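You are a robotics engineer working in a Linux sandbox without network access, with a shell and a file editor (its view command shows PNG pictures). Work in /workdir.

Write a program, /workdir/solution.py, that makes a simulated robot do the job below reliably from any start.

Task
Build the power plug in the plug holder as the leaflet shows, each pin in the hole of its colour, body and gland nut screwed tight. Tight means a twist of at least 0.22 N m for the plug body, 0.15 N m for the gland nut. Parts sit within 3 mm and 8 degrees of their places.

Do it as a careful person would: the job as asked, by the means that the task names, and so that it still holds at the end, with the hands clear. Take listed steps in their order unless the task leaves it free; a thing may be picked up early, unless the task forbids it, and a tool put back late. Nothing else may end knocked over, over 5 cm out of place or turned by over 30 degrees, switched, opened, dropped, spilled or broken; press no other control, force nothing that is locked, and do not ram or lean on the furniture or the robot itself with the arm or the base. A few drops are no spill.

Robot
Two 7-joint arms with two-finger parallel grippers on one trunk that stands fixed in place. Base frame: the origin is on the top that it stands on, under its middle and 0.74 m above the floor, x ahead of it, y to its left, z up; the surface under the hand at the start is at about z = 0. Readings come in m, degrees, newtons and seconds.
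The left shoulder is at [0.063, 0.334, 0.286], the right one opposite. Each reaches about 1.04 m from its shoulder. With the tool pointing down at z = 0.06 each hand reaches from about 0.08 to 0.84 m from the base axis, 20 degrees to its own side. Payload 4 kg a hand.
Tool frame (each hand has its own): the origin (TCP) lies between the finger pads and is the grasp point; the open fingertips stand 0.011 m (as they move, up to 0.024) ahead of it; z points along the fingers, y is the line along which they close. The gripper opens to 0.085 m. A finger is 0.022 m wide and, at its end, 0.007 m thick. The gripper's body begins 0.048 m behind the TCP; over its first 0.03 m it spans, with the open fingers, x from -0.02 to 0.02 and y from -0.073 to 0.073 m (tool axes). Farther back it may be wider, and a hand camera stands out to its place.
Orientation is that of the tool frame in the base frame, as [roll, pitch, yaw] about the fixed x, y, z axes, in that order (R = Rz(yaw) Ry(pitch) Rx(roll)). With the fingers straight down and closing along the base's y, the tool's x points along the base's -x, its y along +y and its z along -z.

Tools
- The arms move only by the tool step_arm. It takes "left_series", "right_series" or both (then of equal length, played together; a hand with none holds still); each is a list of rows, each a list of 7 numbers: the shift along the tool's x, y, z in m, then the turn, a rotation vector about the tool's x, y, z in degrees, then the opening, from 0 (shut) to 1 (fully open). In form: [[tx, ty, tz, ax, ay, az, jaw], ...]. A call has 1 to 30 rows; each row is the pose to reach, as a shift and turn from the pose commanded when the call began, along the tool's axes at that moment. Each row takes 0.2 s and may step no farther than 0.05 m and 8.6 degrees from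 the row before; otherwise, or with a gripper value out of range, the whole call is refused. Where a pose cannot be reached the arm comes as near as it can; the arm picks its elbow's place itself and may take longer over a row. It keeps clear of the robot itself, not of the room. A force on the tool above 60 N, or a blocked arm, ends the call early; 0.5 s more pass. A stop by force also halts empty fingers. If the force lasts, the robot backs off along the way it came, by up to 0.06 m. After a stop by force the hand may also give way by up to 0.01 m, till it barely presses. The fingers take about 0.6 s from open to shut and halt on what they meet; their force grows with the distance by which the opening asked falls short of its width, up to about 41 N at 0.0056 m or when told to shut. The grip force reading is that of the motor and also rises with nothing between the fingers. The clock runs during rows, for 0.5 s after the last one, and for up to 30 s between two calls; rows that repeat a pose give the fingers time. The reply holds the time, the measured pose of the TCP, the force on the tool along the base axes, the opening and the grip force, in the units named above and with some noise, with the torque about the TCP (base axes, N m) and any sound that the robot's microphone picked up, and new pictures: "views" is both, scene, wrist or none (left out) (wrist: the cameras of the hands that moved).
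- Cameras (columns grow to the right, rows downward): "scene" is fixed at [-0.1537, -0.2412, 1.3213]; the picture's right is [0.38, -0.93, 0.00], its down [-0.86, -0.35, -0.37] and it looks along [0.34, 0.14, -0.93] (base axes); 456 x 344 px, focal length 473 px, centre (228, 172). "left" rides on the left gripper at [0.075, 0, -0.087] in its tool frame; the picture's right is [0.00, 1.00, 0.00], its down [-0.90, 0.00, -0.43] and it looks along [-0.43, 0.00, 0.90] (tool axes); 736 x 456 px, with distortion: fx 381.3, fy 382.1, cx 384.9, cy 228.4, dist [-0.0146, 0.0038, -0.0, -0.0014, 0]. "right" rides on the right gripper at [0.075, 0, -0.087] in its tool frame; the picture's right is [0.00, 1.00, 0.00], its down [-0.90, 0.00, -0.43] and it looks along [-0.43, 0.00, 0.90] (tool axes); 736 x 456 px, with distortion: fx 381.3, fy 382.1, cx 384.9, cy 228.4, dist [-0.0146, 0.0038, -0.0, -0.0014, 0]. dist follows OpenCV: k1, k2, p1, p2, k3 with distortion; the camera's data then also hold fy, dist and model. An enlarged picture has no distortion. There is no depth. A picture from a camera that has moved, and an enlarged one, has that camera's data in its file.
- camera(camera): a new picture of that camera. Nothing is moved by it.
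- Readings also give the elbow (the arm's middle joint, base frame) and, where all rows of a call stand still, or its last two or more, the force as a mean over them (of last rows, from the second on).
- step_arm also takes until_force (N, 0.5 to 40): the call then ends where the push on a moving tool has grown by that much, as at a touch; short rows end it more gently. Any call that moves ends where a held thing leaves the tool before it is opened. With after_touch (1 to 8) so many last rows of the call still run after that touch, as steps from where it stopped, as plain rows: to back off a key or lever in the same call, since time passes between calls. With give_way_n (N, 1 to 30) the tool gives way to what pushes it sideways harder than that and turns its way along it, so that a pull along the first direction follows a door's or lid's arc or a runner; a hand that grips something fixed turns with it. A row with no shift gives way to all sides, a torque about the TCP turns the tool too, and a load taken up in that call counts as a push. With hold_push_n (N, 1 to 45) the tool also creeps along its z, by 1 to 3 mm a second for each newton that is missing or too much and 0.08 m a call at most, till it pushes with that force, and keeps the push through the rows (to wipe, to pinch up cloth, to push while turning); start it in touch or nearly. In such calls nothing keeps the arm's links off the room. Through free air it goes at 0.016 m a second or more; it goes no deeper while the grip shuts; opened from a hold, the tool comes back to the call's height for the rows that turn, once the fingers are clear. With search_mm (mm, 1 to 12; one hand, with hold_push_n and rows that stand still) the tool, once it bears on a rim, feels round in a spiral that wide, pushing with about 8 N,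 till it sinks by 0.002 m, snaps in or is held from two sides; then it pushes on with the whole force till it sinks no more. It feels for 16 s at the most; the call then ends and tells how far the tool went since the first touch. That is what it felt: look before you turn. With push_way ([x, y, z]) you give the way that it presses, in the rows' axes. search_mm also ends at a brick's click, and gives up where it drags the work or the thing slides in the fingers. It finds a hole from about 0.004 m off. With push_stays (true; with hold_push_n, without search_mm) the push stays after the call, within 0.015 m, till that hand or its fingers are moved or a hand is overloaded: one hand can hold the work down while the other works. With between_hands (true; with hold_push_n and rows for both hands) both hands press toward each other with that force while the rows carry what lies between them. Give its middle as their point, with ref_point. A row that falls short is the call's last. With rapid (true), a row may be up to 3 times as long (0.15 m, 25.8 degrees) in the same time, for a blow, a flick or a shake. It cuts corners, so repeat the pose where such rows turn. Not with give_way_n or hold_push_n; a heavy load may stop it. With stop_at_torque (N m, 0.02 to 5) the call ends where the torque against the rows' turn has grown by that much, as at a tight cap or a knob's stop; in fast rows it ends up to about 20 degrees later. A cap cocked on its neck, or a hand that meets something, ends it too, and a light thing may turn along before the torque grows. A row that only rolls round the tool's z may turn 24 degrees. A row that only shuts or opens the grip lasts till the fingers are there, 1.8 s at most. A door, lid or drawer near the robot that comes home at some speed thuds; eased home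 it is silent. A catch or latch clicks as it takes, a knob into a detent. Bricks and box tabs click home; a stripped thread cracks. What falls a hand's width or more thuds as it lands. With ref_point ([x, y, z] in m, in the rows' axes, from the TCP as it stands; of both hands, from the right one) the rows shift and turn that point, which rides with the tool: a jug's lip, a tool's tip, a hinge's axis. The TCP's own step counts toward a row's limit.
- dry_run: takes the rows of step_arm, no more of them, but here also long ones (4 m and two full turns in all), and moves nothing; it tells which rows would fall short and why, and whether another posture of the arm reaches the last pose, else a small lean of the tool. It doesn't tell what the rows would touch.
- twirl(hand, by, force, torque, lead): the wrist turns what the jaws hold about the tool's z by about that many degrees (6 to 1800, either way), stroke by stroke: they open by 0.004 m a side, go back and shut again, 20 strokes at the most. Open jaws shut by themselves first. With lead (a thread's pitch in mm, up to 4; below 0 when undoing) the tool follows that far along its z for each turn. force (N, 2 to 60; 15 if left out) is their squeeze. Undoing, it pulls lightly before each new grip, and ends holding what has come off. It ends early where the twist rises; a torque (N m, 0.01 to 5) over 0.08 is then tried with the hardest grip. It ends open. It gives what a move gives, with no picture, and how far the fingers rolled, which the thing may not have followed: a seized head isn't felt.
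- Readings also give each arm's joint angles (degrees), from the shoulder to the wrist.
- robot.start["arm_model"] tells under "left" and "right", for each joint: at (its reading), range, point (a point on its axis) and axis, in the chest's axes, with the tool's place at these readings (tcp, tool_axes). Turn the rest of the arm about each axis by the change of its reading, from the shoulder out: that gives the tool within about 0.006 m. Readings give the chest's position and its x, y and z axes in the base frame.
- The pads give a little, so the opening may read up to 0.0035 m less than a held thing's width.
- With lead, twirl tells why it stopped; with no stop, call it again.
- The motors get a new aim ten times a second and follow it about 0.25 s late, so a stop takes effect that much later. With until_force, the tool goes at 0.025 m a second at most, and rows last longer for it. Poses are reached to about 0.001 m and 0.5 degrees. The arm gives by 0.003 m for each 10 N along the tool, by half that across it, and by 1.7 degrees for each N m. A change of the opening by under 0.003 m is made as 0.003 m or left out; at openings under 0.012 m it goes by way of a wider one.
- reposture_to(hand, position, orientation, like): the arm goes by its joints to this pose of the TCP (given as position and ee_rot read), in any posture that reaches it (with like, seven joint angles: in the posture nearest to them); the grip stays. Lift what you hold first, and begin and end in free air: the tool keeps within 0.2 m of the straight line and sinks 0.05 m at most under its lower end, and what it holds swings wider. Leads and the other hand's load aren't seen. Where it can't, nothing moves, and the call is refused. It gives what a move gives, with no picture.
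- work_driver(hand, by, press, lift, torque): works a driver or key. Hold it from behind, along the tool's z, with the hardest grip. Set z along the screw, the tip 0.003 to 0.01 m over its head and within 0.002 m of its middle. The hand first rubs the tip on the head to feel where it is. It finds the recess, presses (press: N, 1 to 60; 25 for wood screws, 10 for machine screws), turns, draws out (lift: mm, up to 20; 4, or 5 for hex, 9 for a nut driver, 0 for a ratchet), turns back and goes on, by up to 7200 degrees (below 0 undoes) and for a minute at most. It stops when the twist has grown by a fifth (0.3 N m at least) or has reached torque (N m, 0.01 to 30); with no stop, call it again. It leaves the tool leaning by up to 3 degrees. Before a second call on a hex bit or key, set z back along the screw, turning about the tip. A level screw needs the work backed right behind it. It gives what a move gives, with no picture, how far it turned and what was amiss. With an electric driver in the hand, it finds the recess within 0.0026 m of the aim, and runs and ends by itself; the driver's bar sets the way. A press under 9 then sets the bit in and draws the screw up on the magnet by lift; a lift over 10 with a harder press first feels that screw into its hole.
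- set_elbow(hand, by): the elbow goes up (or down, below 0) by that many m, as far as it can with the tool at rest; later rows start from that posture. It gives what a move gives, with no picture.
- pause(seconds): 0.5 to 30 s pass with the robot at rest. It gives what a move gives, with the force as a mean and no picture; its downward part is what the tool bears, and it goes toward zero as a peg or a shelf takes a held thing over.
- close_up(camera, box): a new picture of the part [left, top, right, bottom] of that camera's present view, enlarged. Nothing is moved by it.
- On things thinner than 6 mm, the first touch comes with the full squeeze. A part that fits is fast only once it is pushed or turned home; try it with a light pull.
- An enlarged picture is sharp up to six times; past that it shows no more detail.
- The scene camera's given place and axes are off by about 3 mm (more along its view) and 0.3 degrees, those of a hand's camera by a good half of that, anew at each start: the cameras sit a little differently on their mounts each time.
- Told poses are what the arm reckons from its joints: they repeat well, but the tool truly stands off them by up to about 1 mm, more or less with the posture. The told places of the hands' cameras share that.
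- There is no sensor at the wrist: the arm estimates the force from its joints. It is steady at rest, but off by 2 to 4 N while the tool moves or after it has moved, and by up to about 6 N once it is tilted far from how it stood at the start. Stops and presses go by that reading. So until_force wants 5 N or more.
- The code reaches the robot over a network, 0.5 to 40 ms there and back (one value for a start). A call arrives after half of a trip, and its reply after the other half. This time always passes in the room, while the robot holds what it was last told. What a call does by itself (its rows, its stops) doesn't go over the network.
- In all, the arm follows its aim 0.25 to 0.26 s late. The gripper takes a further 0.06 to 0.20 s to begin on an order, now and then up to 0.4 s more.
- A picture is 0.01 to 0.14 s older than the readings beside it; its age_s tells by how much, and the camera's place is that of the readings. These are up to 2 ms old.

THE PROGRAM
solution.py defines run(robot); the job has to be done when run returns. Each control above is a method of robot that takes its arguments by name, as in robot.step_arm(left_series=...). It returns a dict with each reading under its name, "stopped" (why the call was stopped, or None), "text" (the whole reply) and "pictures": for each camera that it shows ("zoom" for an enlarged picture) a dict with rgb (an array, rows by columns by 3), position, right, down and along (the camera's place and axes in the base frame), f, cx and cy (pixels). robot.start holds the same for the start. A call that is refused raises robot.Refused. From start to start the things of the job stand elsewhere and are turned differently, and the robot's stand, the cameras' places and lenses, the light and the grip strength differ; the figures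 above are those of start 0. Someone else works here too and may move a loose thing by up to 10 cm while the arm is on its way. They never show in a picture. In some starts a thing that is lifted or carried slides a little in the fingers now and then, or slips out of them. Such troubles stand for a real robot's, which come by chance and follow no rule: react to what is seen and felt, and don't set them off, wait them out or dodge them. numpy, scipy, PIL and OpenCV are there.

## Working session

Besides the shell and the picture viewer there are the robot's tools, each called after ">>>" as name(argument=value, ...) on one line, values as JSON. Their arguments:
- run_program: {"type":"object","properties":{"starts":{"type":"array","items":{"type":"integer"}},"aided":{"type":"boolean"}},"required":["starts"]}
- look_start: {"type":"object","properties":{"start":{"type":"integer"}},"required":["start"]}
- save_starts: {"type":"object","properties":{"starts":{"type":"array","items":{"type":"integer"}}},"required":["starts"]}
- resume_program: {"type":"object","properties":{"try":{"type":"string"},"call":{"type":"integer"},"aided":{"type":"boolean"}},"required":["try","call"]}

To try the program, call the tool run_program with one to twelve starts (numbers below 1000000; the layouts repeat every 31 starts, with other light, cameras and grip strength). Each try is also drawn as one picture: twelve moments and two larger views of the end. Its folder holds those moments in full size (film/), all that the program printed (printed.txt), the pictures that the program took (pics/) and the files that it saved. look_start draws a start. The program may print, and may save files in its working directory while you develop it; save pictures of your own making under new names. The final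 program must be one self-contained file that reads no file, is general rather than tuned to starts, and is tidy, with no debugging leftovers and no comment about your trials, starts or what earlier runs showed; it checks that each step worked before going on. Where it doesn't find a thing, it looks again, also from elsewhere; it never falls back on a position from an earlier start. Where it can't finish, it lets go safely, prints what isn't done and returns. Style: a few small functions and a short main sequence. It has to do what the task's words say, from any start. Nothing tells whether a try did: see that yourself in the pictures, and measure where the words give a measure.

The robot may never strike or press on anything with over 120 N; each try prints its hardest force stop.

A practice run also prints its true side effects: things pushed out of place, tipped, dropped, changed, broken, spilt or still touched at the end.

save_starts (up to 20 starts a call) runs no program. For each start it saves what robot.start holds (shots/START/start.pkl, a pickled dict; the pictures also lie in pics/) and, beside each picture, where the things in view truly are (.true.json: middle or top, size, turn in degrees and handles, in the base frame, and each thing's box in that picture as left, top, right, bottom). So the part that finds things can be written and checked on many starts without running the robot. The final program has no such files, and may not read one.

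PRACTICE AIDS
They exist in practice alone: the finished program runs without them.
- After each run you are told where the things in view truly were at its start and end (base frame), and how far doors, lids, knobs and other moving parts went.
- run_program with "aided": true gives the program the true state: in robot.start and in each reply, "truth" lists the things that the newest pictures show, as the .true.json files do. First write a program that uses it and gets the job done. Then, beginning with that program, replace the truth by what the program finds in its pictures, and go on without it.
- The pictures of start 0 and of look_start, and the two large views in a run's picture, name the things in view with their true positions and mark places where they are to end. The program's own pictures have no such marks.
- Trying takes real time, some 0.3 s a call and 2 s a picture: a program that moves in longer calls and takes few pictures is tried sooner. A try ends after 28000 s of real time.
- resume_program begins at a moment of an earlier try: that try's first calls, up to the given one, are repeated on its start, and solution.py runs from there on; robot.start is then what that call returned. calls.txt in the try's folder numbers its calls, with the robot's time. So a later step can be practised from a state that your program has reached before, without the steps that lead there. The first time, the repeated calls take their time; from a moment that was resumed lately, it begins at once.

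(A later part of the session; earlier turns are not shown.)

View /workdir/dev/scene_m1.png

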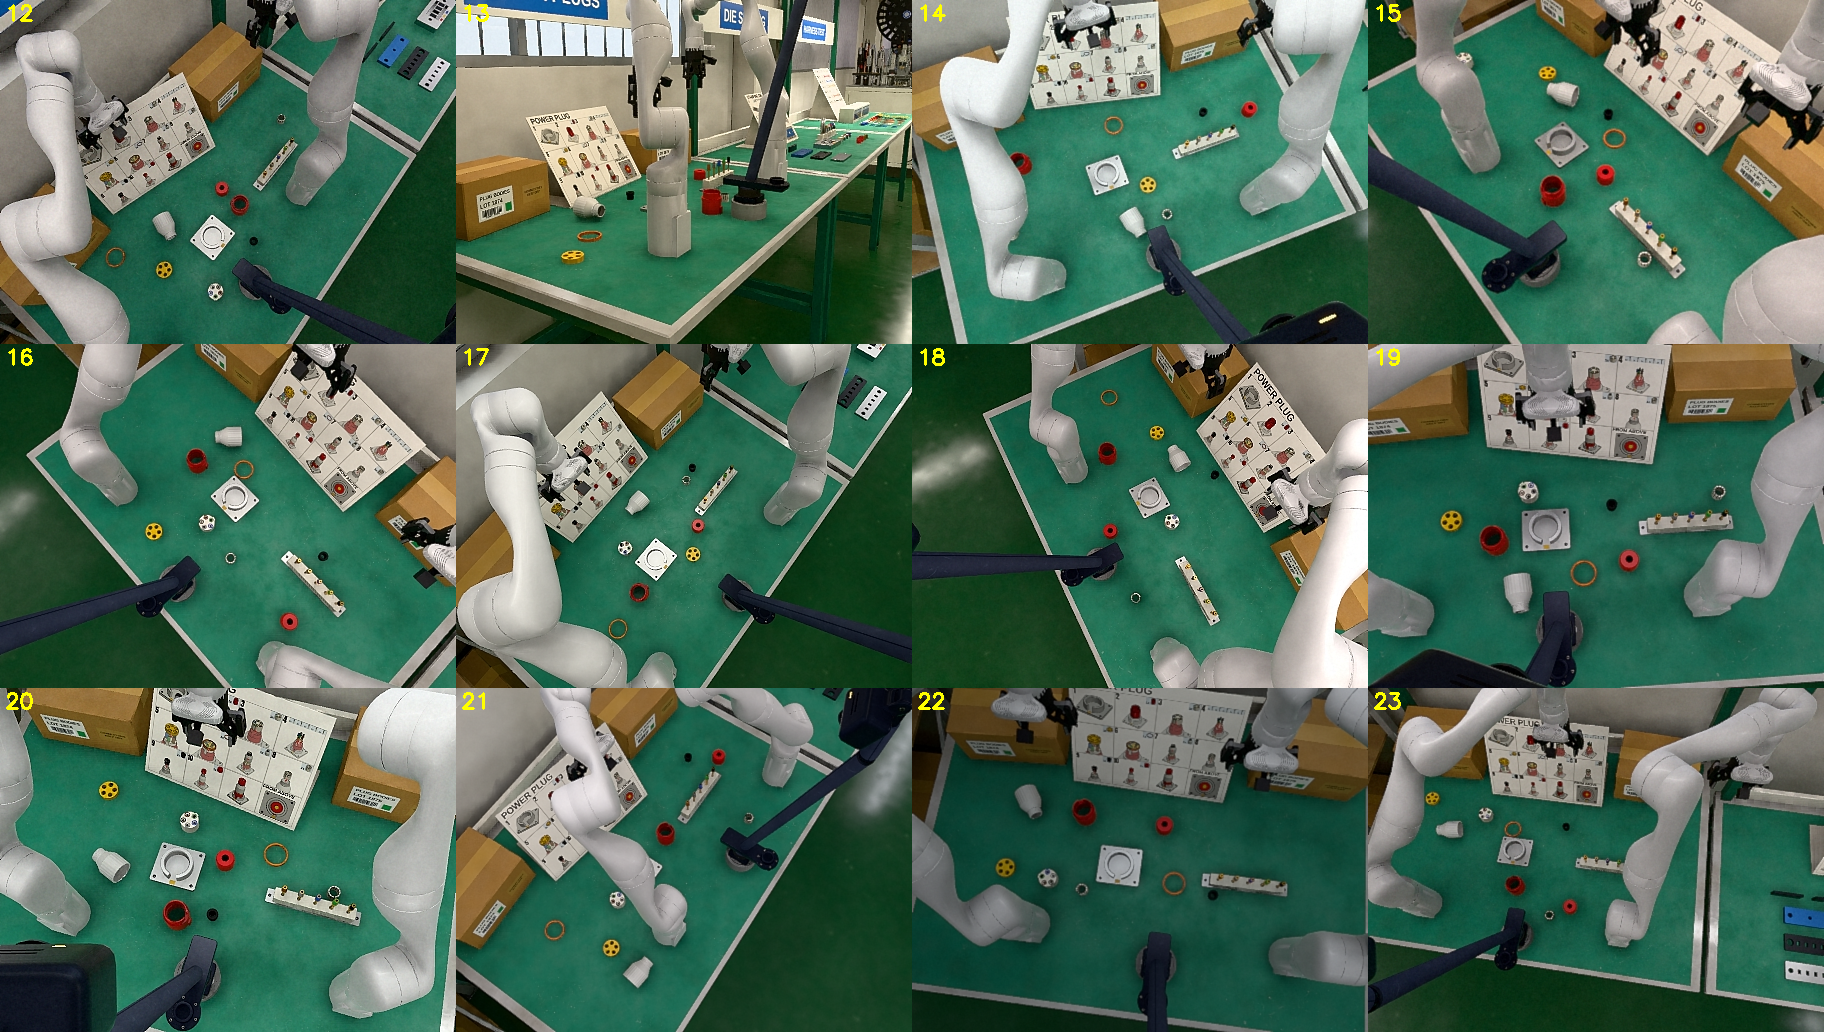

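```bash
cd /workdir; cat > dev/lib0.py <<'E'
import numpy as np, cv2, pickle
from scipy.spatial.transform import Rotation as Rot
def pose(r,h):
    return np.array(r[h+'_position'],float), Rot.from_euler('xyz',r[h+'_ee_rot'],degrees=True)
def down(yaw=0,pitch=0):
    return Rot.from_euler('z',yaw,degrees=True)*Rot.from_euler('y',-pitch,degrees=True)*Rot.from_euler('xyz',[180,0,180],degrees=True)
class R0:
    def __init__(s,robot):
        s.robot=robot; s.r=robot.start; s.jaw={'left':1,'right':1}
    def move(s,h,p,R,jaw=None,**kw):
        if jaw is not None: s.jaw[h]=jaw
        for it in range(4):
            p0,R0_=pose(s.r,h)
            d=R0_.inv().apply(np.array(p)-p0); rv=(R0_.inv()*R).as_rotvec(degrees=True)
            n=int(max(np.ceil(np.linalg.norm(d)/0.04),np.ceil(np.linalg.norm(rv)/8),1))
            rows=[list(d*(i+1)/n)+list(rv*(i+1)/n)+[s.jaw[h]] for i in range(min(n,30))]
            s.r=s.robot.step_arm(**{h+'_series':rows},views='none',**kw)
            if s.r['stopped']: print('stopped',s.r['stopped'])
            if n<=30: break
        return s.r
    def zoom(s,cam,box,name):
        r=s.robot.close_up(camera=cam,box=box)
        p=r['pictures']['zoom']
        cv2.imwrite(name+'.png',p['rgb'][:,:,::-1])
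        print(name,{k:(v if k!='rgb' else v.shape) for k,v in p.items()})
        return p
E
cat dev/lib0.py > solution.py; cat >> solution.py <<'E'
def run(robot):
    b=R0(robot)
    print([t for t in robot.start.get('truth',[])])
    r=b.move('left',[0.40,0.055,0.33],down(0,20))
    print(r['text'])
    r=robot.camera(camera='left'); print(r['text'])
    cv2.imwrite('lf.png',r['pictures']['left']['rgb'][::-1,::-1,::-1])
    for i,(x,y) in enumerate([(120,0),(380,0),(120,140),(380,140),(120,280),(380,280)]):
        b.zoom('left',[x,y,x+280,y+174],f'z{i}')
    print(b.r['text'])
E
```

```text
(no output)
```

>>> run_program(starts=[0], aided=true)

```text
start 0: the program ran to its end; ended at 2 s after 8 calls; force stops 0; side effects: none; picture: runs/004_start0/film.png
truly, at the start (base frame, m): plug shell middle [0.262, 0.005, 0.032], turned 169.0 degrees; contact carrier middle [0.109, 0.142, 0.015], turned 171.0 degrees; green contact pin middle [0.23, -0.248, 0.049], turned -90.0 degrees; brown contact pin middle [0.23, -0.134, 0.048], turned -90.0 degrees; black contact pin middle [0.23, -0.286, 0.048], turned -90.0 degrees; grey contact pin middle [0.23, -0.172, 0.048], turned -90.0 degrees; blue contact pin middle [0.23, -0.21, 0.048], turned -90.0 degrees; pin retainer middle [0.408, 0.107, 0.006], turned -23.0 degrees; sealing ring middle [0.109, 0.029, 0.004], turned 86.0 degrees; clamping cage middle [0.447, -0.342, 0.012], turned -158.0 degrees; cable grommet middle [0.403, -0.171, 0.013], turned -177.0 degrees; plug body middle [0.317, 0.335, 0.03], turned 155.0 degrees; gland nut middle [0.103, -0.141, 0.017], turned -160.0 degrees; leaflet middle [0.594, 0.055, 0.133], turned -94.0 degrees; parts carton middle [0.605, -0.34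, 0.075], turned -92.0 degrees
truly, at the end (base frame, m): plug shell middle [0.262, 0.005, 0.032], turned 169.0 degrees; contact carrier middle [0.109, 0.142, 0.015], turned 171.0 degrees; green contact pin middle [0.23, -0.248, 0.049], turned -90.0 degrees; brown contact pin middle [0.23, -0.134, 0.048], turned -90.0 degrees; black contact pin middle [0.23, -0.286, 0.048], turned -90.0 degrees; grey contact pin middle [0.23, -0.172, 0.048], turned -90.0 degrees; blue contact pin middle [0.23, -0.21, 0.048], turned -90.0 degrees; pin retainer middle [0.408, 0.107, 0.006], turned -23.0 degrees; sealing ring middle [0.109, 0.029, 0.004], turned 86.0 degrees; clamping cage middle [0.447, -0.342, 0.012], turned -158.0 degrees; cable grommet middle [0.403, -0.171, 0.013], turned -177.0 degrees; plug body middle [0.317, 0.335, 0.03], turned 155.0 degrees; gland nut middle [0.103, -0.141, 0.017], turned -160.0 degrees; parts carton middle [0.605, -0.34, 0.075], turned -92.0 degrees; leaflet middle [0.594, 0.055, 0.133], turned -94.0 degrees
.0]
right_elbow: [0.1681, -0.5762, 0.6098]
left joints allow a turn about the tool's z of: [50.0, -310.0]
chest position: [0.0001, -0.0, 0.2858]
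chest axes: [[1.0, 0.0, 0.0], [0.0, 1.0, 0.0], [0.0, 0.0, 1.0]]
taken
z0 {'position': array([0.2982, 0.0567, 0.3857]), 'right': array([ 0.002 ,  1.    , -0.0045]), 'down': array([0.6982, 0.0019, 0.7159]), 'along': array([ 0.7159, -0.0047, -0.6982]), 'f': 987.8, 'cx': 693.2, 'cy': 595.1, 'age_s': 0.088, 'rgb': (454, 736, 3)}
z1 {'position': array([0.2982, 0.0568, 0.3857]), 'right': array([ 0.0019,  1.    , -0.0041]), 'down': array([0.6986, 0.0017, 0.7155]), 'along': array([ 0.7155, -0.0043, -0.6986]), 'f': 981.6, 'cx': 15.0, 'cy': 594.0, 'age_s': 0.082, 'rgb': (454, 736, 3)}
z2 {'position': array([0.2985, 0.0566, 0.3859]), 'right': array([ 0.0019,  1.    , -0.0043]), 'down': array([0.699 , 0.0017, 0.7151]), 'along': array([ 0.7151, -0.0043, -0.699 ]), 'f': 993.1, 'cx': 694.5, 'cy': 230.8, 'age_s': 0.085, 'rgb': (454, 736, 3)}
z3 {'position': array([0.2986, 0.0565, 0.3859]), 'right': array([ 0.0016,  1.    , -0.004 ]), 'down': array([0.6994, 0.0017, 0.7147]), 'along': array([ 0.7147, -0.0039, -0.6994]), 'f': 988.3, 'cx': 14.1, 'cy': 230.7, 'age_s': 0.089, 'rgb': (454, 736, 3)}
z4 {'position': array([0.2988, 0.0564, 0.3859]), 'right': array([ 0.0014,  1.    , -0.0038]), 'down': array([0.6996, 0.0017, 0.7145]), 'along': array([ 0.7145, -0.0036, -0.6996]), 'f': 988.3, 'cx': 693.3, 'cy': -133.7, 'age_s': 0.092, 'rgb': (454, 736, 3)}
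z5 {'position': array([0.2989, 0.0564, 0.3859]), 'right': array([ 0.0012,  1.    , -0.0037]), 'down': array([0.6998, 0.0017, 0.7144]), 'along': array([ 0.7144, -0.0034, -0.6998]), 'f': 982.6, 'cx': 14.8, 'cy': -132.9, 'age_s': 0.096, 'rgb': (454, 736, 3)}
time: 1.7
left_position: [0.3996, 0.0549, 0.3299]
left_ee_rot: [-179.6, 20.3, 180.0]
left_ft_force: [0.4, -1.5, 0.5]
left_torque: [0.1, 0.0, 0.16]
left_opening: 0.0851
left_finger_force: 0.0
left_joint angles: [52.6, 7.4, 3.7, 97.8, 16.4, 61.9, 125.0]
left_elbow: [0.0981, 0.2899, 0.7028]
right_position: [0.4022, -0.366, 0.2968]
right_ee_rot: [179.9, 0.0, 179.9]
right_ft_force: [-0.2, 0.1, -0.1]
right_torque: [-0.02, -0.07, 0.0]
right_opening: 0.0851
right_finger_force: 0.0
right_joint angles: [111.5, -40.5, 76.0, 103.4, 39.0, 88.6, 139.0]
right_elbow: [0.1681, -0.5762, 0.6098]
left joints allow a turn about the tool's z of: [50.0, -310.0]
chest position: [0.0001, -0.0, 0.2858]
chest axes: [[1.0, 0.0, 0.0], [0.0, 1.0, 0.0], [0.0, 0.0, 1.0]]
```

```bash
cd /workdir; ls -R runs/004_start0 | head -60; cat runs/004_start0/calls.txt; head -c 1500 runs/004_start0/printed.txt; cd runs/004_start0; python3 -c "
import cv2,numpy as np,glob
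z=[cv2.imread(glob.glob(f'**/z{i}.png',recursive=True)[0]) for i in range(6)]
m=np.vstack([np.hstack(z[i:i+2]) for i in (0,2,4)])[::-1,::-1]
cv2.imwrite('/workdir/dev/leaf.png',m)"
```

```text
runs/004_start0:
calls.txt
film
film.png
lf.png
pics
printed.txt
solution.py
z0.png
z1.png
z2.png
z3.png
z4.png
z5.png

runs/004_start0/film:
00_0s.png
01_0s.png
02_0s.png
03_0s.png
04_0s.png
05_0s.png
06_2s.png
07_2s.png
08_2s.png
09_2s.png
10_2s.png
11_2s.png

runs/004_start0/pics:
000_left.json
000_left.png
000_right.json
000_right.png
000_scene.json
000_scene.png
002_left.json
002_left.png
003_zoom.json
003_zoom.png
004_zoom.json
004_zoom.png
005_zoom.json
005_zoom.png
006_zoom.json
006_zoom.png
007_zoom.json
007_zoom.png
008_zoom.json
008_zoom.png
1 1.7 s step_arm
2 1.8 s camera
3 1.8 s close_up
4 1.9 s close_up
5 2.0 s close_up
6 2.0 s close_up
7 2.1 s close_up
8 2.2 s close_up
[{'name': 'plug shell', 'centre': [0.262, 0.005, 0.032], 'size': [0.059, 0.062, 0.064], 'yaw': 169.0, 'tilt': 0, 'foot_top_z': [0.0, 0.064]}, {'name': 'contact carrier', 'centre': [0.109, 0.142, 0.015], 'size': [0.045, 0.047, 0.03], 'yaw': 171.0, 'tilt': 0, 'foot_top_z': [0.0, 0.03]}, {'name': 'green contact pin', 'centre': [0.23, -0.248, 0.049], 'size': [0.013, 0.013, 0.085], 'yaw': -90.0, 'tilt': 0, 'foot_top_z': [0.006, 0.091]}, {'name': 'brown contact pin', 'centre': [0.23, -0.134, 0.048], 'size': [0.013, 0.013, 0.083], 'yaw': -90.0, 'tilt': 0, 'foot_top_z': [0.006, 0.089]}, {'name': 'black contact pin', 'centre': [0.23, -0.286, 0.048], 'size': [0.013, 0.013, 0.083], 'yaw': -90.0, 'tilt': 0, 'foot_top_z': [0.006, 0.089]}, {'name': 'grey contact pin', 'centre': [0.23, -0.172, 0.048], 'size': [0.013, 0.013, 0.083], 'yaw': -90.0, 'tilt': 0, 'foot_top_z': [0.006, 0.089]}, {'name': 'blue contact pin',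 'centre': [0.23, -0.21, 0.048], 'size': [0.013, 0.013, 0.083], 'yaw': -90.0, 'tilt': 0, 'foot_top_z': [0.006, 0.089]}, {'name': 'pin retainer', 'centre': [0.408, 0.107, 0.006], 'size': [0.048, 0.048, 0.012], 'yaw': -23.0, 'tilt': 0, 'foot_top_z': [0.0, 0.012]}, {'name': 'sealing ring', 'centre': [0.109, 0.029, 0.004], 'size': [0.059, 0.059, 0.008], 'yaw': 86.0, 'tilt': 0, 'foot_top_z': [0.0, 0.008]}, {'name': 'clamping cage', 'centre': [0.447, -0.342, 0.012], 'size': [0.028, 0.028, 0.024], 'yaw': -158.0, 'tilt': 0, 'foot_top_z': [0.0, 0.024]}, {'name': 'cable grommet', 'centre': 
```

View /workdir/dev/leaf.png

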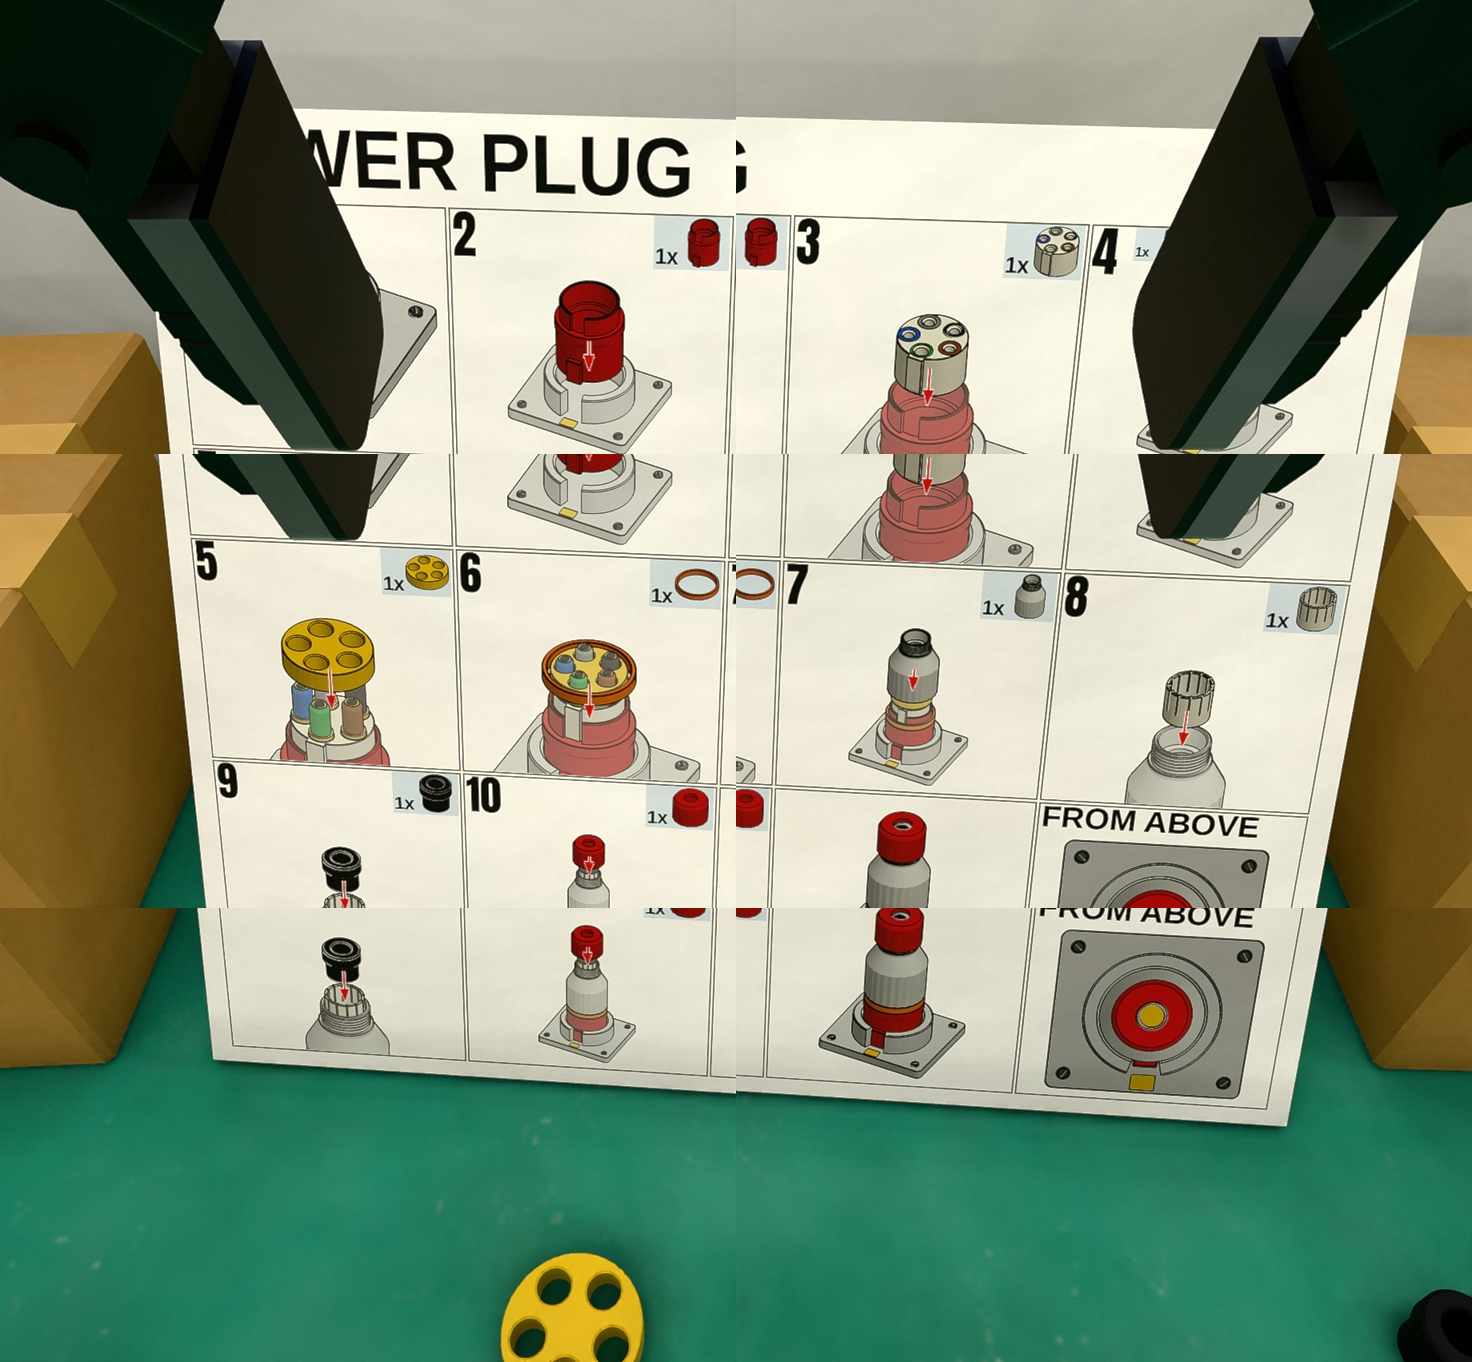

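```bash
cd /workdir; cat >> dev/lib0.py <<'E'
CAMP=np.array([0.075,0,-0.087])
def proj(p,X):
    d=np.array(X)-p['position']; z=d@p['along']
    return np.stack([p['cx']+p['f']*(d@p['right'])/z, p['cy']+p.get('fy',p['f'])*(d@p['down'])/z],-1)
def lookat(b,h,X,dist,yaw,elev,name,size=0.05,off=15):
    """camera looks at X; the ray has elevation elev (90 = straight down)"""
    a=np.radians(elev); y=np.radians(yaw)
    ray=np.array([np.cos(a)*np.cos(y),np.cos(a)*np.sin(y),-np.sin(a)])
    R=down(yaw,90-elev-25.5+off)
    p=np.array(X)-dist*ray-R.apply(CAMP)
    b.move(h,p,R)
    b.r=b.robot.pause(seconds=1.0)
    return snap(b,h,X,size,name)
def snap(b,h,X,size,name):
    pic=b.robot.camera(camera=h)['pictures'][h]
    u,v=proj(pic,X); s=size*pic['f']/np.linalg.norm(np.array(X)-pic['position'])
    box=[int(max(0,u-s)),int(max(0,v-s)),int(min(736,u+s)),int(min(456,v+s))]
    z=b.robot.close_up(camera=h,box=box)['pictures']['zoom']
    pickle.dump(z,open(name+'.pkl','wb'))
    cv2.imwrite(name+'.png',z['rgb'][::-1,::-1,::-1])
    print(name,box,z['rgb'].shape,z['f'],b.r[h+'_position'],b.r[h+'_ee_rot'])
    return z
E
cat dev/lib0.py > solution.py; cat >> solution.py <<'E'
def run(robot):
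    b=R0(robot)
    T={t['name']:np.array(t['centre']) for t in robot.start['truth']}
    b.move('left',[0.36,0.055,0.33],down(0,35))
    robot.pause(seconds=1)
    pic=robot.camera(camera='left')['pictures']['left']
    cv2.imwrite('lf.png',pic['rgb'][::-1,::-1,::-1])
    for i,y in enumerate([0.21,0.11,0.0,-0.10]):
        lookat(b,'left',[0.61,y,0.19],0.30,0,30,f'lf{i}',size=0.055)
    b.move('left',[0.36,0.055,0.3],down(0,0))
    T['holder']=np.array([0.25,0.15,0.015])
    for n,s in (('holder',0.08),('plug shell',0.045),('pin retainer',0.035),('plug body',0.055),('contact carrier',0.035),('sealing ring',0.04)):
        lookat(b,'left',T[n],0.22,0,90,n.replace(' ','_')+'_top',size=s)
    b.move('left',[0.3,0.3,0.3],down(0,0))
    for n,s in (('clamping cage',0.025),('cable grommet',0.025),('gland nut',0.035),('blue contact pin',0.1)):
        lookat(b,'right',T[n],0.24,0,90,n.replace(' ','_')+'_top',size=s)
E
```

```text
(no output)
```

>>> run_program(starts=[0], aided=true)

```text
start 0: the program ran to its end; ended at 57 s after 61 calls; force stops 0; side effects: pp stock was pushed out of place; picture: runs/005_start0/film.png
truly, at the start (base frame, m): plug shell middle [0.262, 0.005, 0.032], turned 169.0 degrees; contact carrier middle [0.109, 0.142, 0.015], turned 171.0 degrees; green contact pin middle [0.23, -0.248, 0.049], turned -90.0 degrees; brown contact pin middle [0.23, -0.134, 0.048], turned -90.0 degrees; black contact pin middle [0.23, -0.286, 0.048], turned -90.0 degrees; grey contact pin middle [0.23, -0.172, 0.048], turned -90.0 degrees; blue contact pin middle [0.23, -0.21, 0.048], turned -90.0 degrees; pin retainer middle [0.408, 0.107, 0.006], turned -23.0 degrees; sealing ring middle [0.109, 0.029, 0.004], turned 86.0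 degrees; clamping cage middle [0.447, -0.342, 0.012], turned -158.0 degrees; cable grommet middle [0.403, -0.171, 0.013], turned -177.0 degrees; plug body middle [0.317, 0.335, 0.03], turned 155.0 degrees; gland nut middle [0.103, -0.141, 0.017], turned -160.0 degrees; leaflet middle [0.594, 0.055, 0.133], turned -94.0 degrees; parts carton middle [0.605, -0.34, 0.075], turned -92.0 degrees
truly, at the end (base frame, m): plug shell middle [0.262, 0.005, 0.032], turned 169.0 degrees; contact carrier middle [0.109, 0.142, 0.015], turned 171.0 degrees; green contact pin middle [0.23, -0.248, 0.049], turned -90.0 degrees; brown contact pin middle [0.23, -0.134, 0.048], turned -90.0 degrees; black contact pin middle [0.23, -0.286, 0.048], turned -90.0 degrees; grey contact pin middle [0.23, -0.172, 0.048], turned -90.0 degrees; blue contact pin middle [0.23, -0.21, 0.048], turned -90.0 degrees; pin retainer middle [0.408, 0.107, 0.006], turned -23.0 degrees; sealing ring middle [0.109, 0.029, 0.004], turned 86.0 degrees; clamping cage middle [0.434, -0.332, 0.012], turned -140.0 degrees; cable grommet middle [0.403, -0.171, 0.013], turned -177.0 degrees; plug body middle [0.317, 0.335, 0.03], turned 155.0 degrees; gland nut middle [0.103, -0.141, 0.017], turned -160.0 degrees; parts carton middle [0.577, -0.265, 0.075], turned -109.0 degrees; parts carton middle [0.606, 0.464, 0.075], turned -88.0 degrees; leaflet middle [0.605, 0.103, 0.133], turned -95.0 degrees
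lf0 [314, 58, 453, 197] (454, 736, 3) 1242.7 [0.4654, 0.2085, 0.3408] [179.4, 49.2, 179.7]
lf1 [311, 56, 450, 195] (454, 736, 3) 1243.5 [0.4638, 0.112, 0.3406] [179.9, 49.8, -179.9]
lf2 [315, 57, 454, 196] (454, 736, 3) 1242.7 [0.4647, 0.0, 0.3408] [-179.6, 49.3, -179.8]
lf3 [314, 55, 454, 195] (454, 736, 3) 1234.5 [0.4654, -0.0998, 0.3405] [-179.9, 49.6, -180.0]
holder_top [244, 0, 520, 263] (454, 736, 3) 655.8 [0.3083, 0.1507, 0.1366] [179.9, -10.4, 179.8]
plug_shell_top [304, 47, 461, 203] (454, 736, 3) 1107.6 [0.3202, 0.005, 0.1523] [-180.0, -10.4, 179.8]
pin_retainer_top [323, 69, 444, 189] (454, 736, 3) 1440.5 [0.4647, 0.1068, 0.1278] [180.0, -10.5, -179.8]
plug_body_top [287, 30, 478, 220] (454, 736, 3) 908.9 [0.3757, 0.3357, 0.1506] [179.9, -10.5, -179.8]
contact_carrier_top [323, 68, 443, 188] (454, 736, 3) 1440.5 [0.1665, 0.1421, 0.1365] [180.0, -10.7, 179.9]
sealing_ring_top [314, 59, 453, 197] (454, 736, 3) 1251.9 [0.1664, 0.0294, 0.1244] [-179.9, -10.8, 179.9]
clamping_cage_top [347, 91, 424, 168] (454, 736, 3) 2245.7 [0.5036, -0.342, 0.1606] [-179.5, -10.5, 179.7]
cable_grommet_top [343, 85, 424, 167] (454, 736, 3) 2108.6 [0.4621, -0.1711, 0.1471] [179.8, -10.6, -179.8]
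gland_nut_top [328, 73, 440, 184] (454, 736, 3) 1557.2 [0.1606, -0.1414, 0.1573] [179.8, -10.5, -179.8]
blue_contact_pin_top [226, 0, 543, 287] (454, 736, 3) 600.6 [0.2877, -0.2104, 0.1892] [179.8, -10.6, -179.8]
```

```bash
cd /workdir; cat > dev/m.py <<'E'
import sys,cv2,numpy as np
out,cols,w=sys.argv[1],int(sys.argv[2]),int(sys.argv[3])
ims=[]
for f in sys.argv[4:]:
    im=cv2.imread(f); h=int(w*454/736)
    s=min(w/im.shape[1],h/im.shape[0]); im=cv2.resize(im,None,fx=s,fy=s,interpolation=cv2.INTER_AREA)
    c=np.zeros((h,w,3),np.uint8); c[:min(h,im.shape[0]),:min(w,im.shape[1])]=im[:h,:w]
    cv2.putText(c,f.split('/')[-1][:-4],(5,16),0,0.5,(255,255,0),1); ims.append(c)
while len(ims)%cols: ims.append(np.zeros_like(ims[0]))
cv2.imwrite(out,np.vstack([np.hstack(ims[i:i+cols]) for i in range(0,len(ims),cols)]))
E
cd runs/005_start0; python3 ../../dev/m.py ../../dev/a.png 2 736 lf0.png lf1.png lf2.png lf3.png; python3 ../../dev/m.py ../../dev/b.png 3 660 *_top.png
```

```text
(no output)
```

View /workdir/dev/a.png

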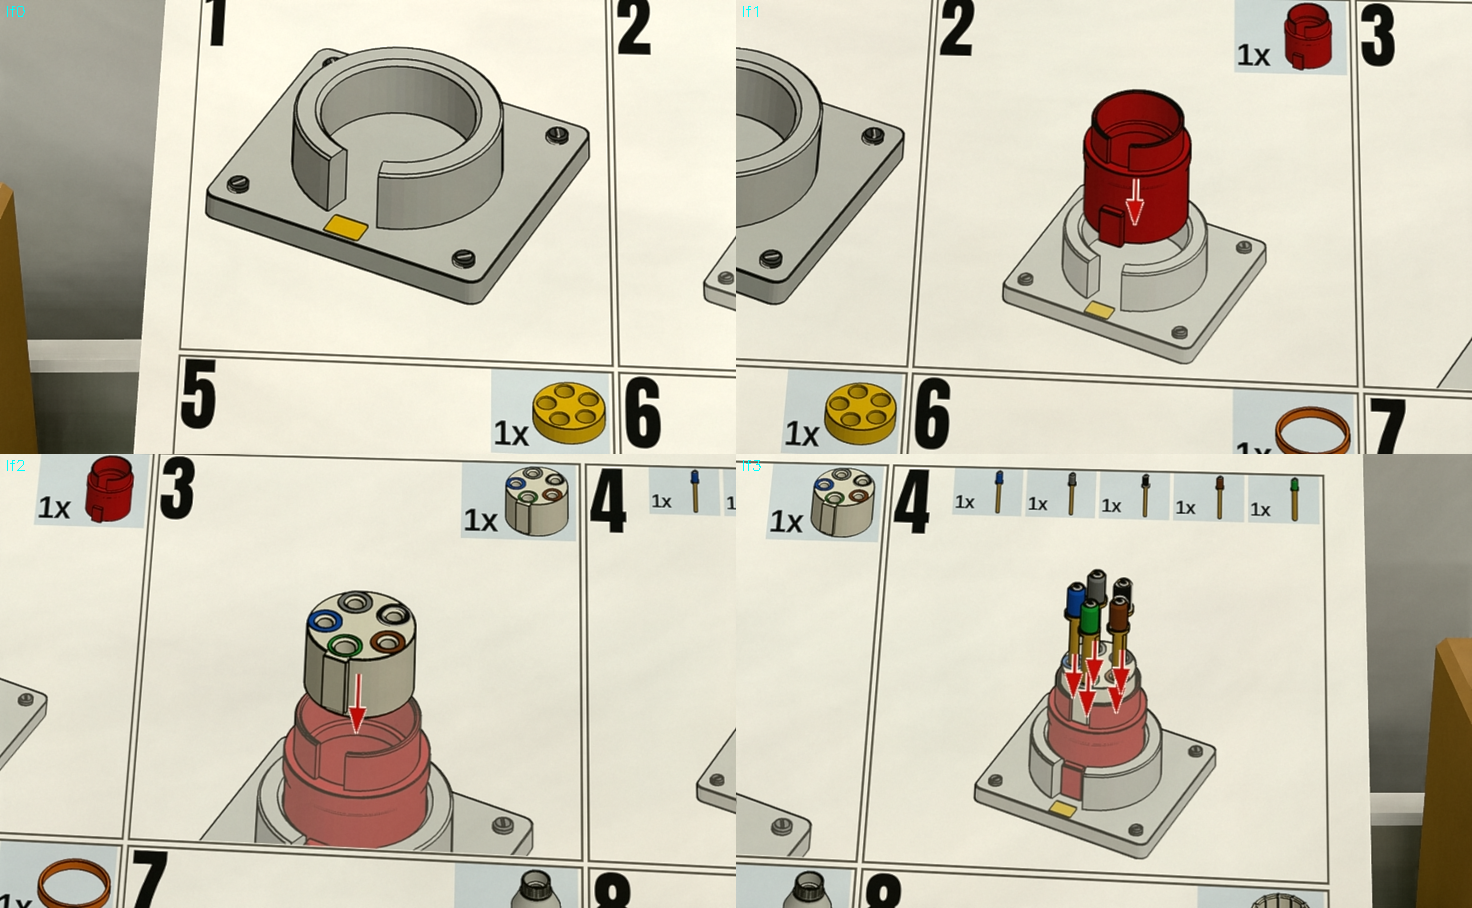

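View /workdir/dev/b.png

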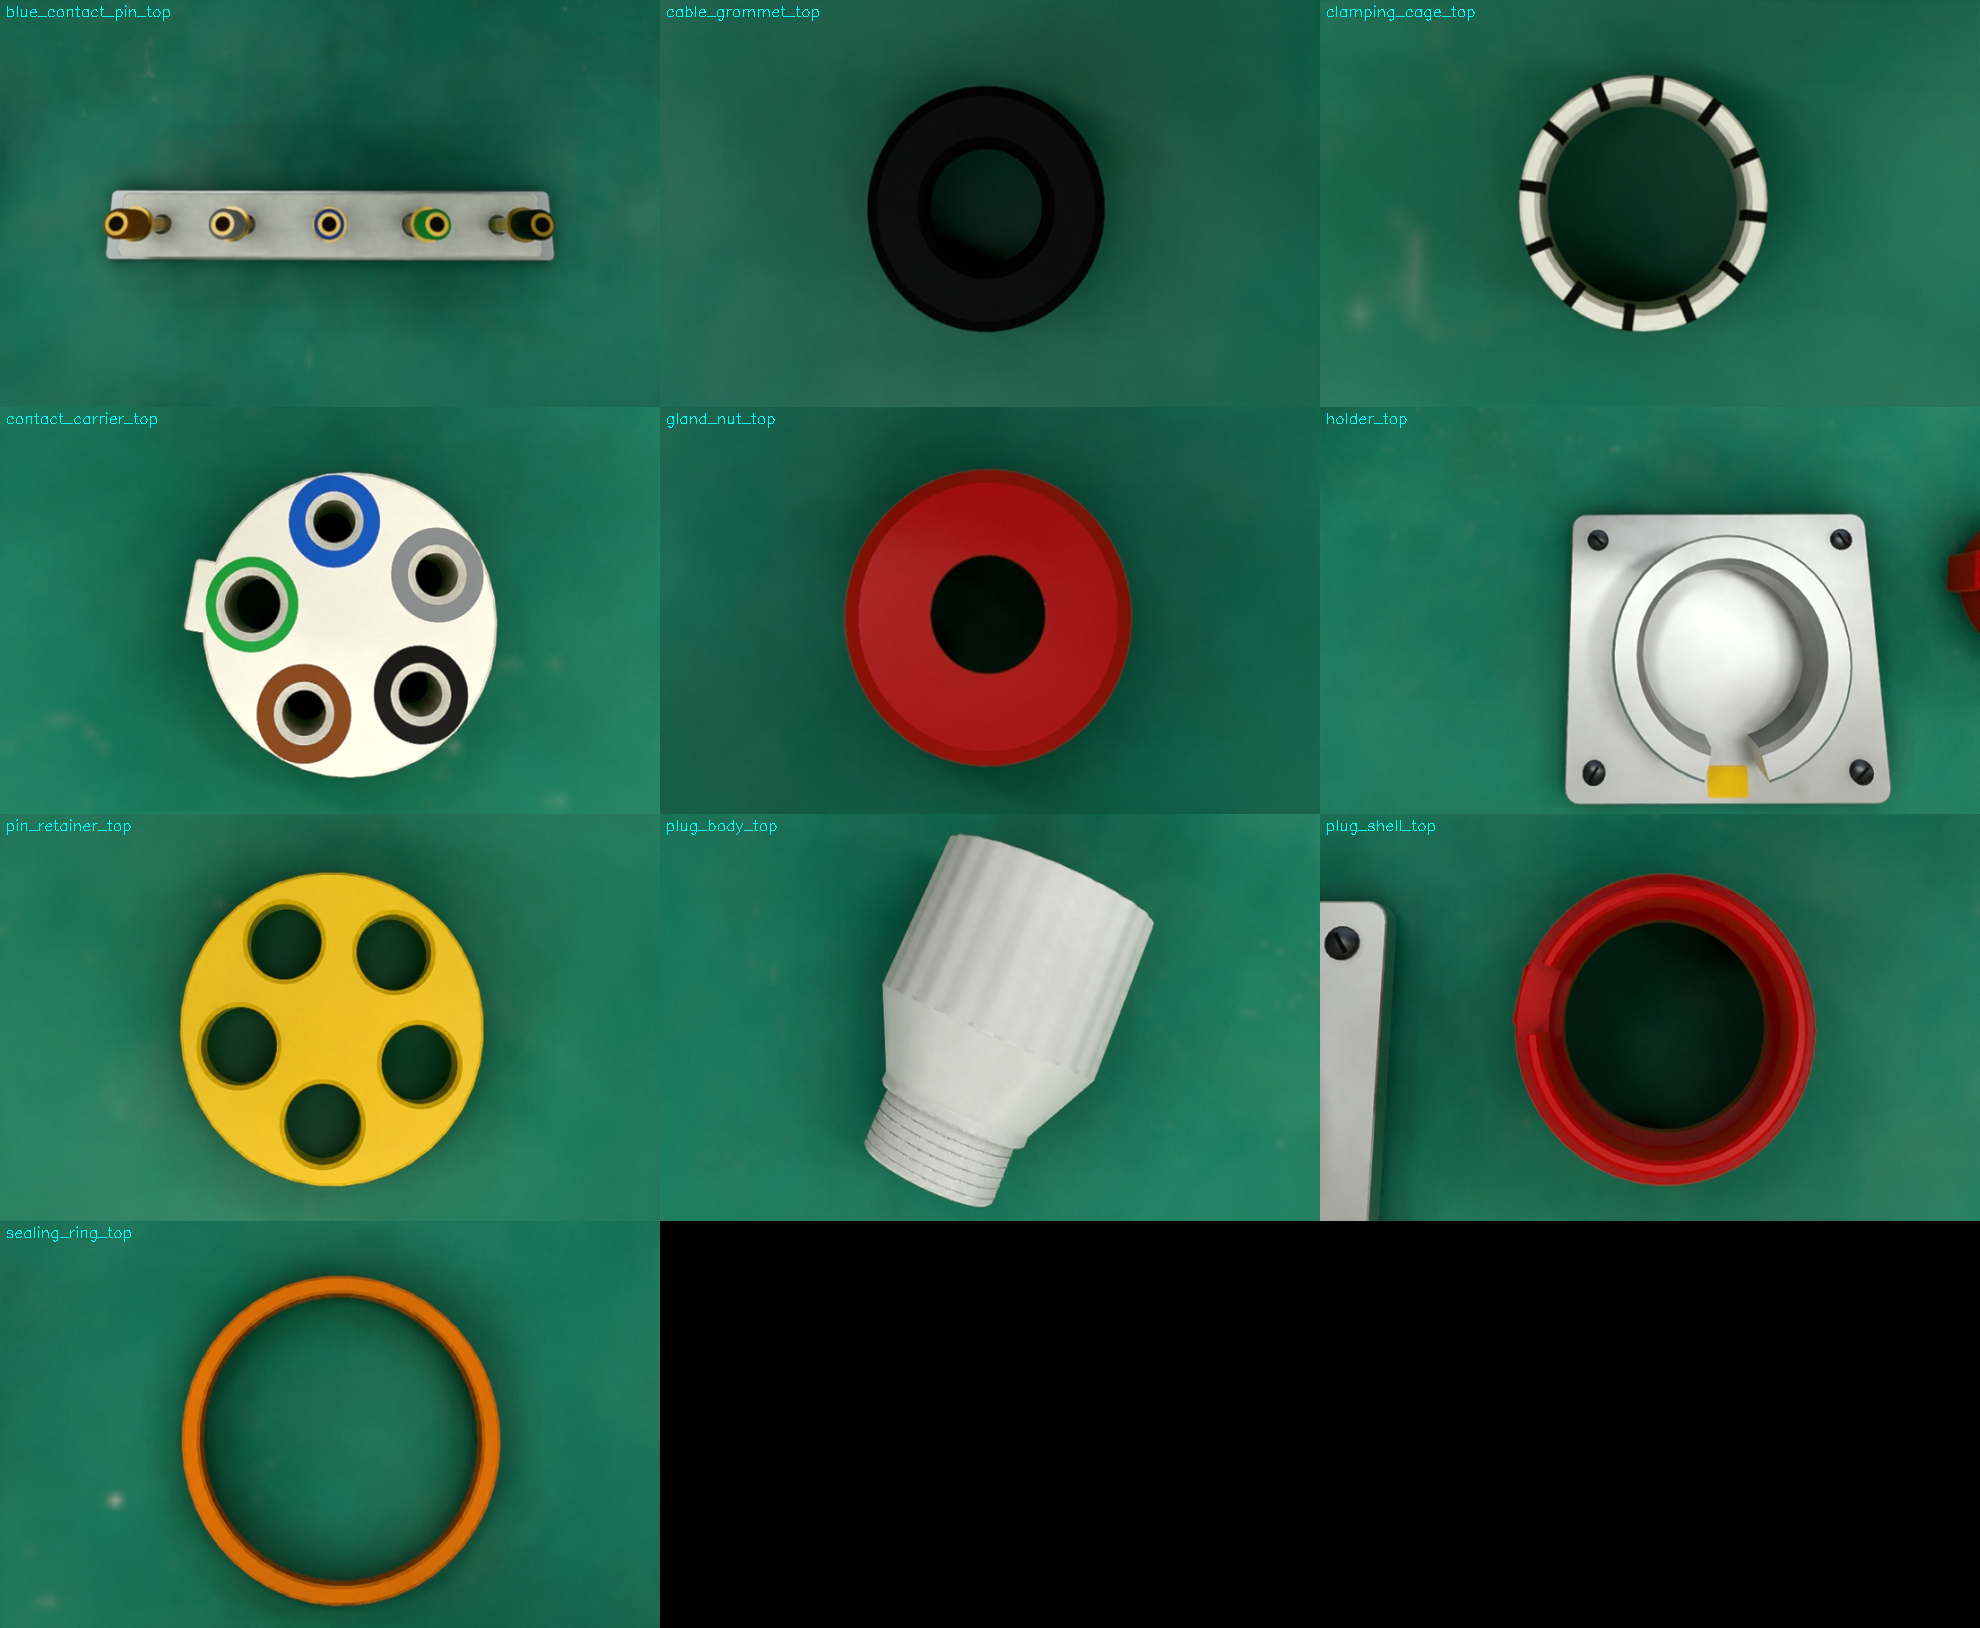

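```bash
cd /workdir; cat dev/lib0.py > solution.py; cat >> solution.py <<'E'
import time
def run(robot):
    b=R0(robot); t0=time.time()
    T={t['name']:np.array(t['centre']) for t in robot.start['truth']}
    r=robot.dry_run(left_series=[[0.48,0.49,0.1,0,0,0,1],[0.48,0.49,0.29,0,0,0,1]]); print({k:v for k,v in r.items()}, time.time()-t0)
    r=robot.dry_run(left_series=[[0.1,0,0,0,0,0,1]]); print({k:v for k,v in r.items()}, time.time()-t0)
    r=robot.dry_run(left_series=[[0.5,0.05,0,0,0,0,1]]); print({k:v for k,v in r.items()}, time.time()-t0)
    r=b.move('left',[0.36,0.055,0.3],down(0,0)); print(r['left_position'],r['left_ee_rot'],time.time()-t0, list(r.keys()))
    for i in range(4):
        r=robot.pause(seconds=0.5); print(r['time'],r['left_position'],r['left_ee_rot'],r['left_ft_force'],time.time()-t0)
    for i in range(4):
        r=robot.step_arm(left_series=[[0.0003,0,0,0,0,0.2,1]],views='none'); print(r['time'],r['left_position'],r['left_ee_rot'],r['left_ft_force'],time.time()-t0)
    T['holder']=np.array([0.235,0.145,0.015])
    def side(h,X,n,s,yaw,elev=30,dist=0.25):
        # camera on top
        a=np.radians(elev); y=np.radians(yaw)
        ray=np.array([np.cos(a)*np.cos(y),np.cos(a)*np.sin(y),-np.sin(a)])
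        R=down(yaw,90-elev-25.5+5)
        b.move(h,np.array(X)-dist*ray-R.apply(CAMP),R); b.r=robot.pause(seconds=1.5)
        snap(b,h,X,s,n); print(time.time()-t0)
    b.move('left',[0.36,0.0,0.25],down(-90,20))
    side('left',T['blue contact pin'],'pins_side',0.06,-110,30,0.2)
    side('left',T['gland nut'],'nut_side',0.03,-130,35,0.25)
    side('left',T['cable grommet'],'grommet_side',0.022,-70,25,0.25)
    side('left',T['clamping cage'],'cage_side',0.022,-70,25,0.3)
    side('left',T['plug shell'],'shell_side',0.045,-80,30,0.25)
    b.move('left',[0.36,0.0,0.3],down(-90,0))
    b.move('left',[0.36,0.45,0.33],down(0,0))
    b.move('right',[0.36,-0.1,0.3],down(60,0))
    side('right',T['holder'],'holder_side',0.06,70,35,0.3)
    side('right',T['contact carrier'],'carrier_side',0.035,120,30,0.3)
    side('right',T['sealing ring'],'ring_side',0.035,130,35,0.25)
    side('right',T['pin retainer'],'ret_side',0.035,70,30,0.25)
    side('right',T['plug body'],'body_side',0.05,80,30,0.3)
    b.move('right',[0.36,-0.1,0.3],down(90,60))
    snap(b,'right',[0.36,0.45,0.42],0.2,'hand_side')
    b.move('left',[0.36,0.45,0.33],down(90,0))
    snap(b,'right',[0.36,0.45,0.42],0.2,'hand_front')
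    b.move('right',[0.3,0.0,0.3],down(180,30))
    snap(b,'right',[0.0,0.0,0.1],0.2,'pole')
E
```

```text
(no output)
```

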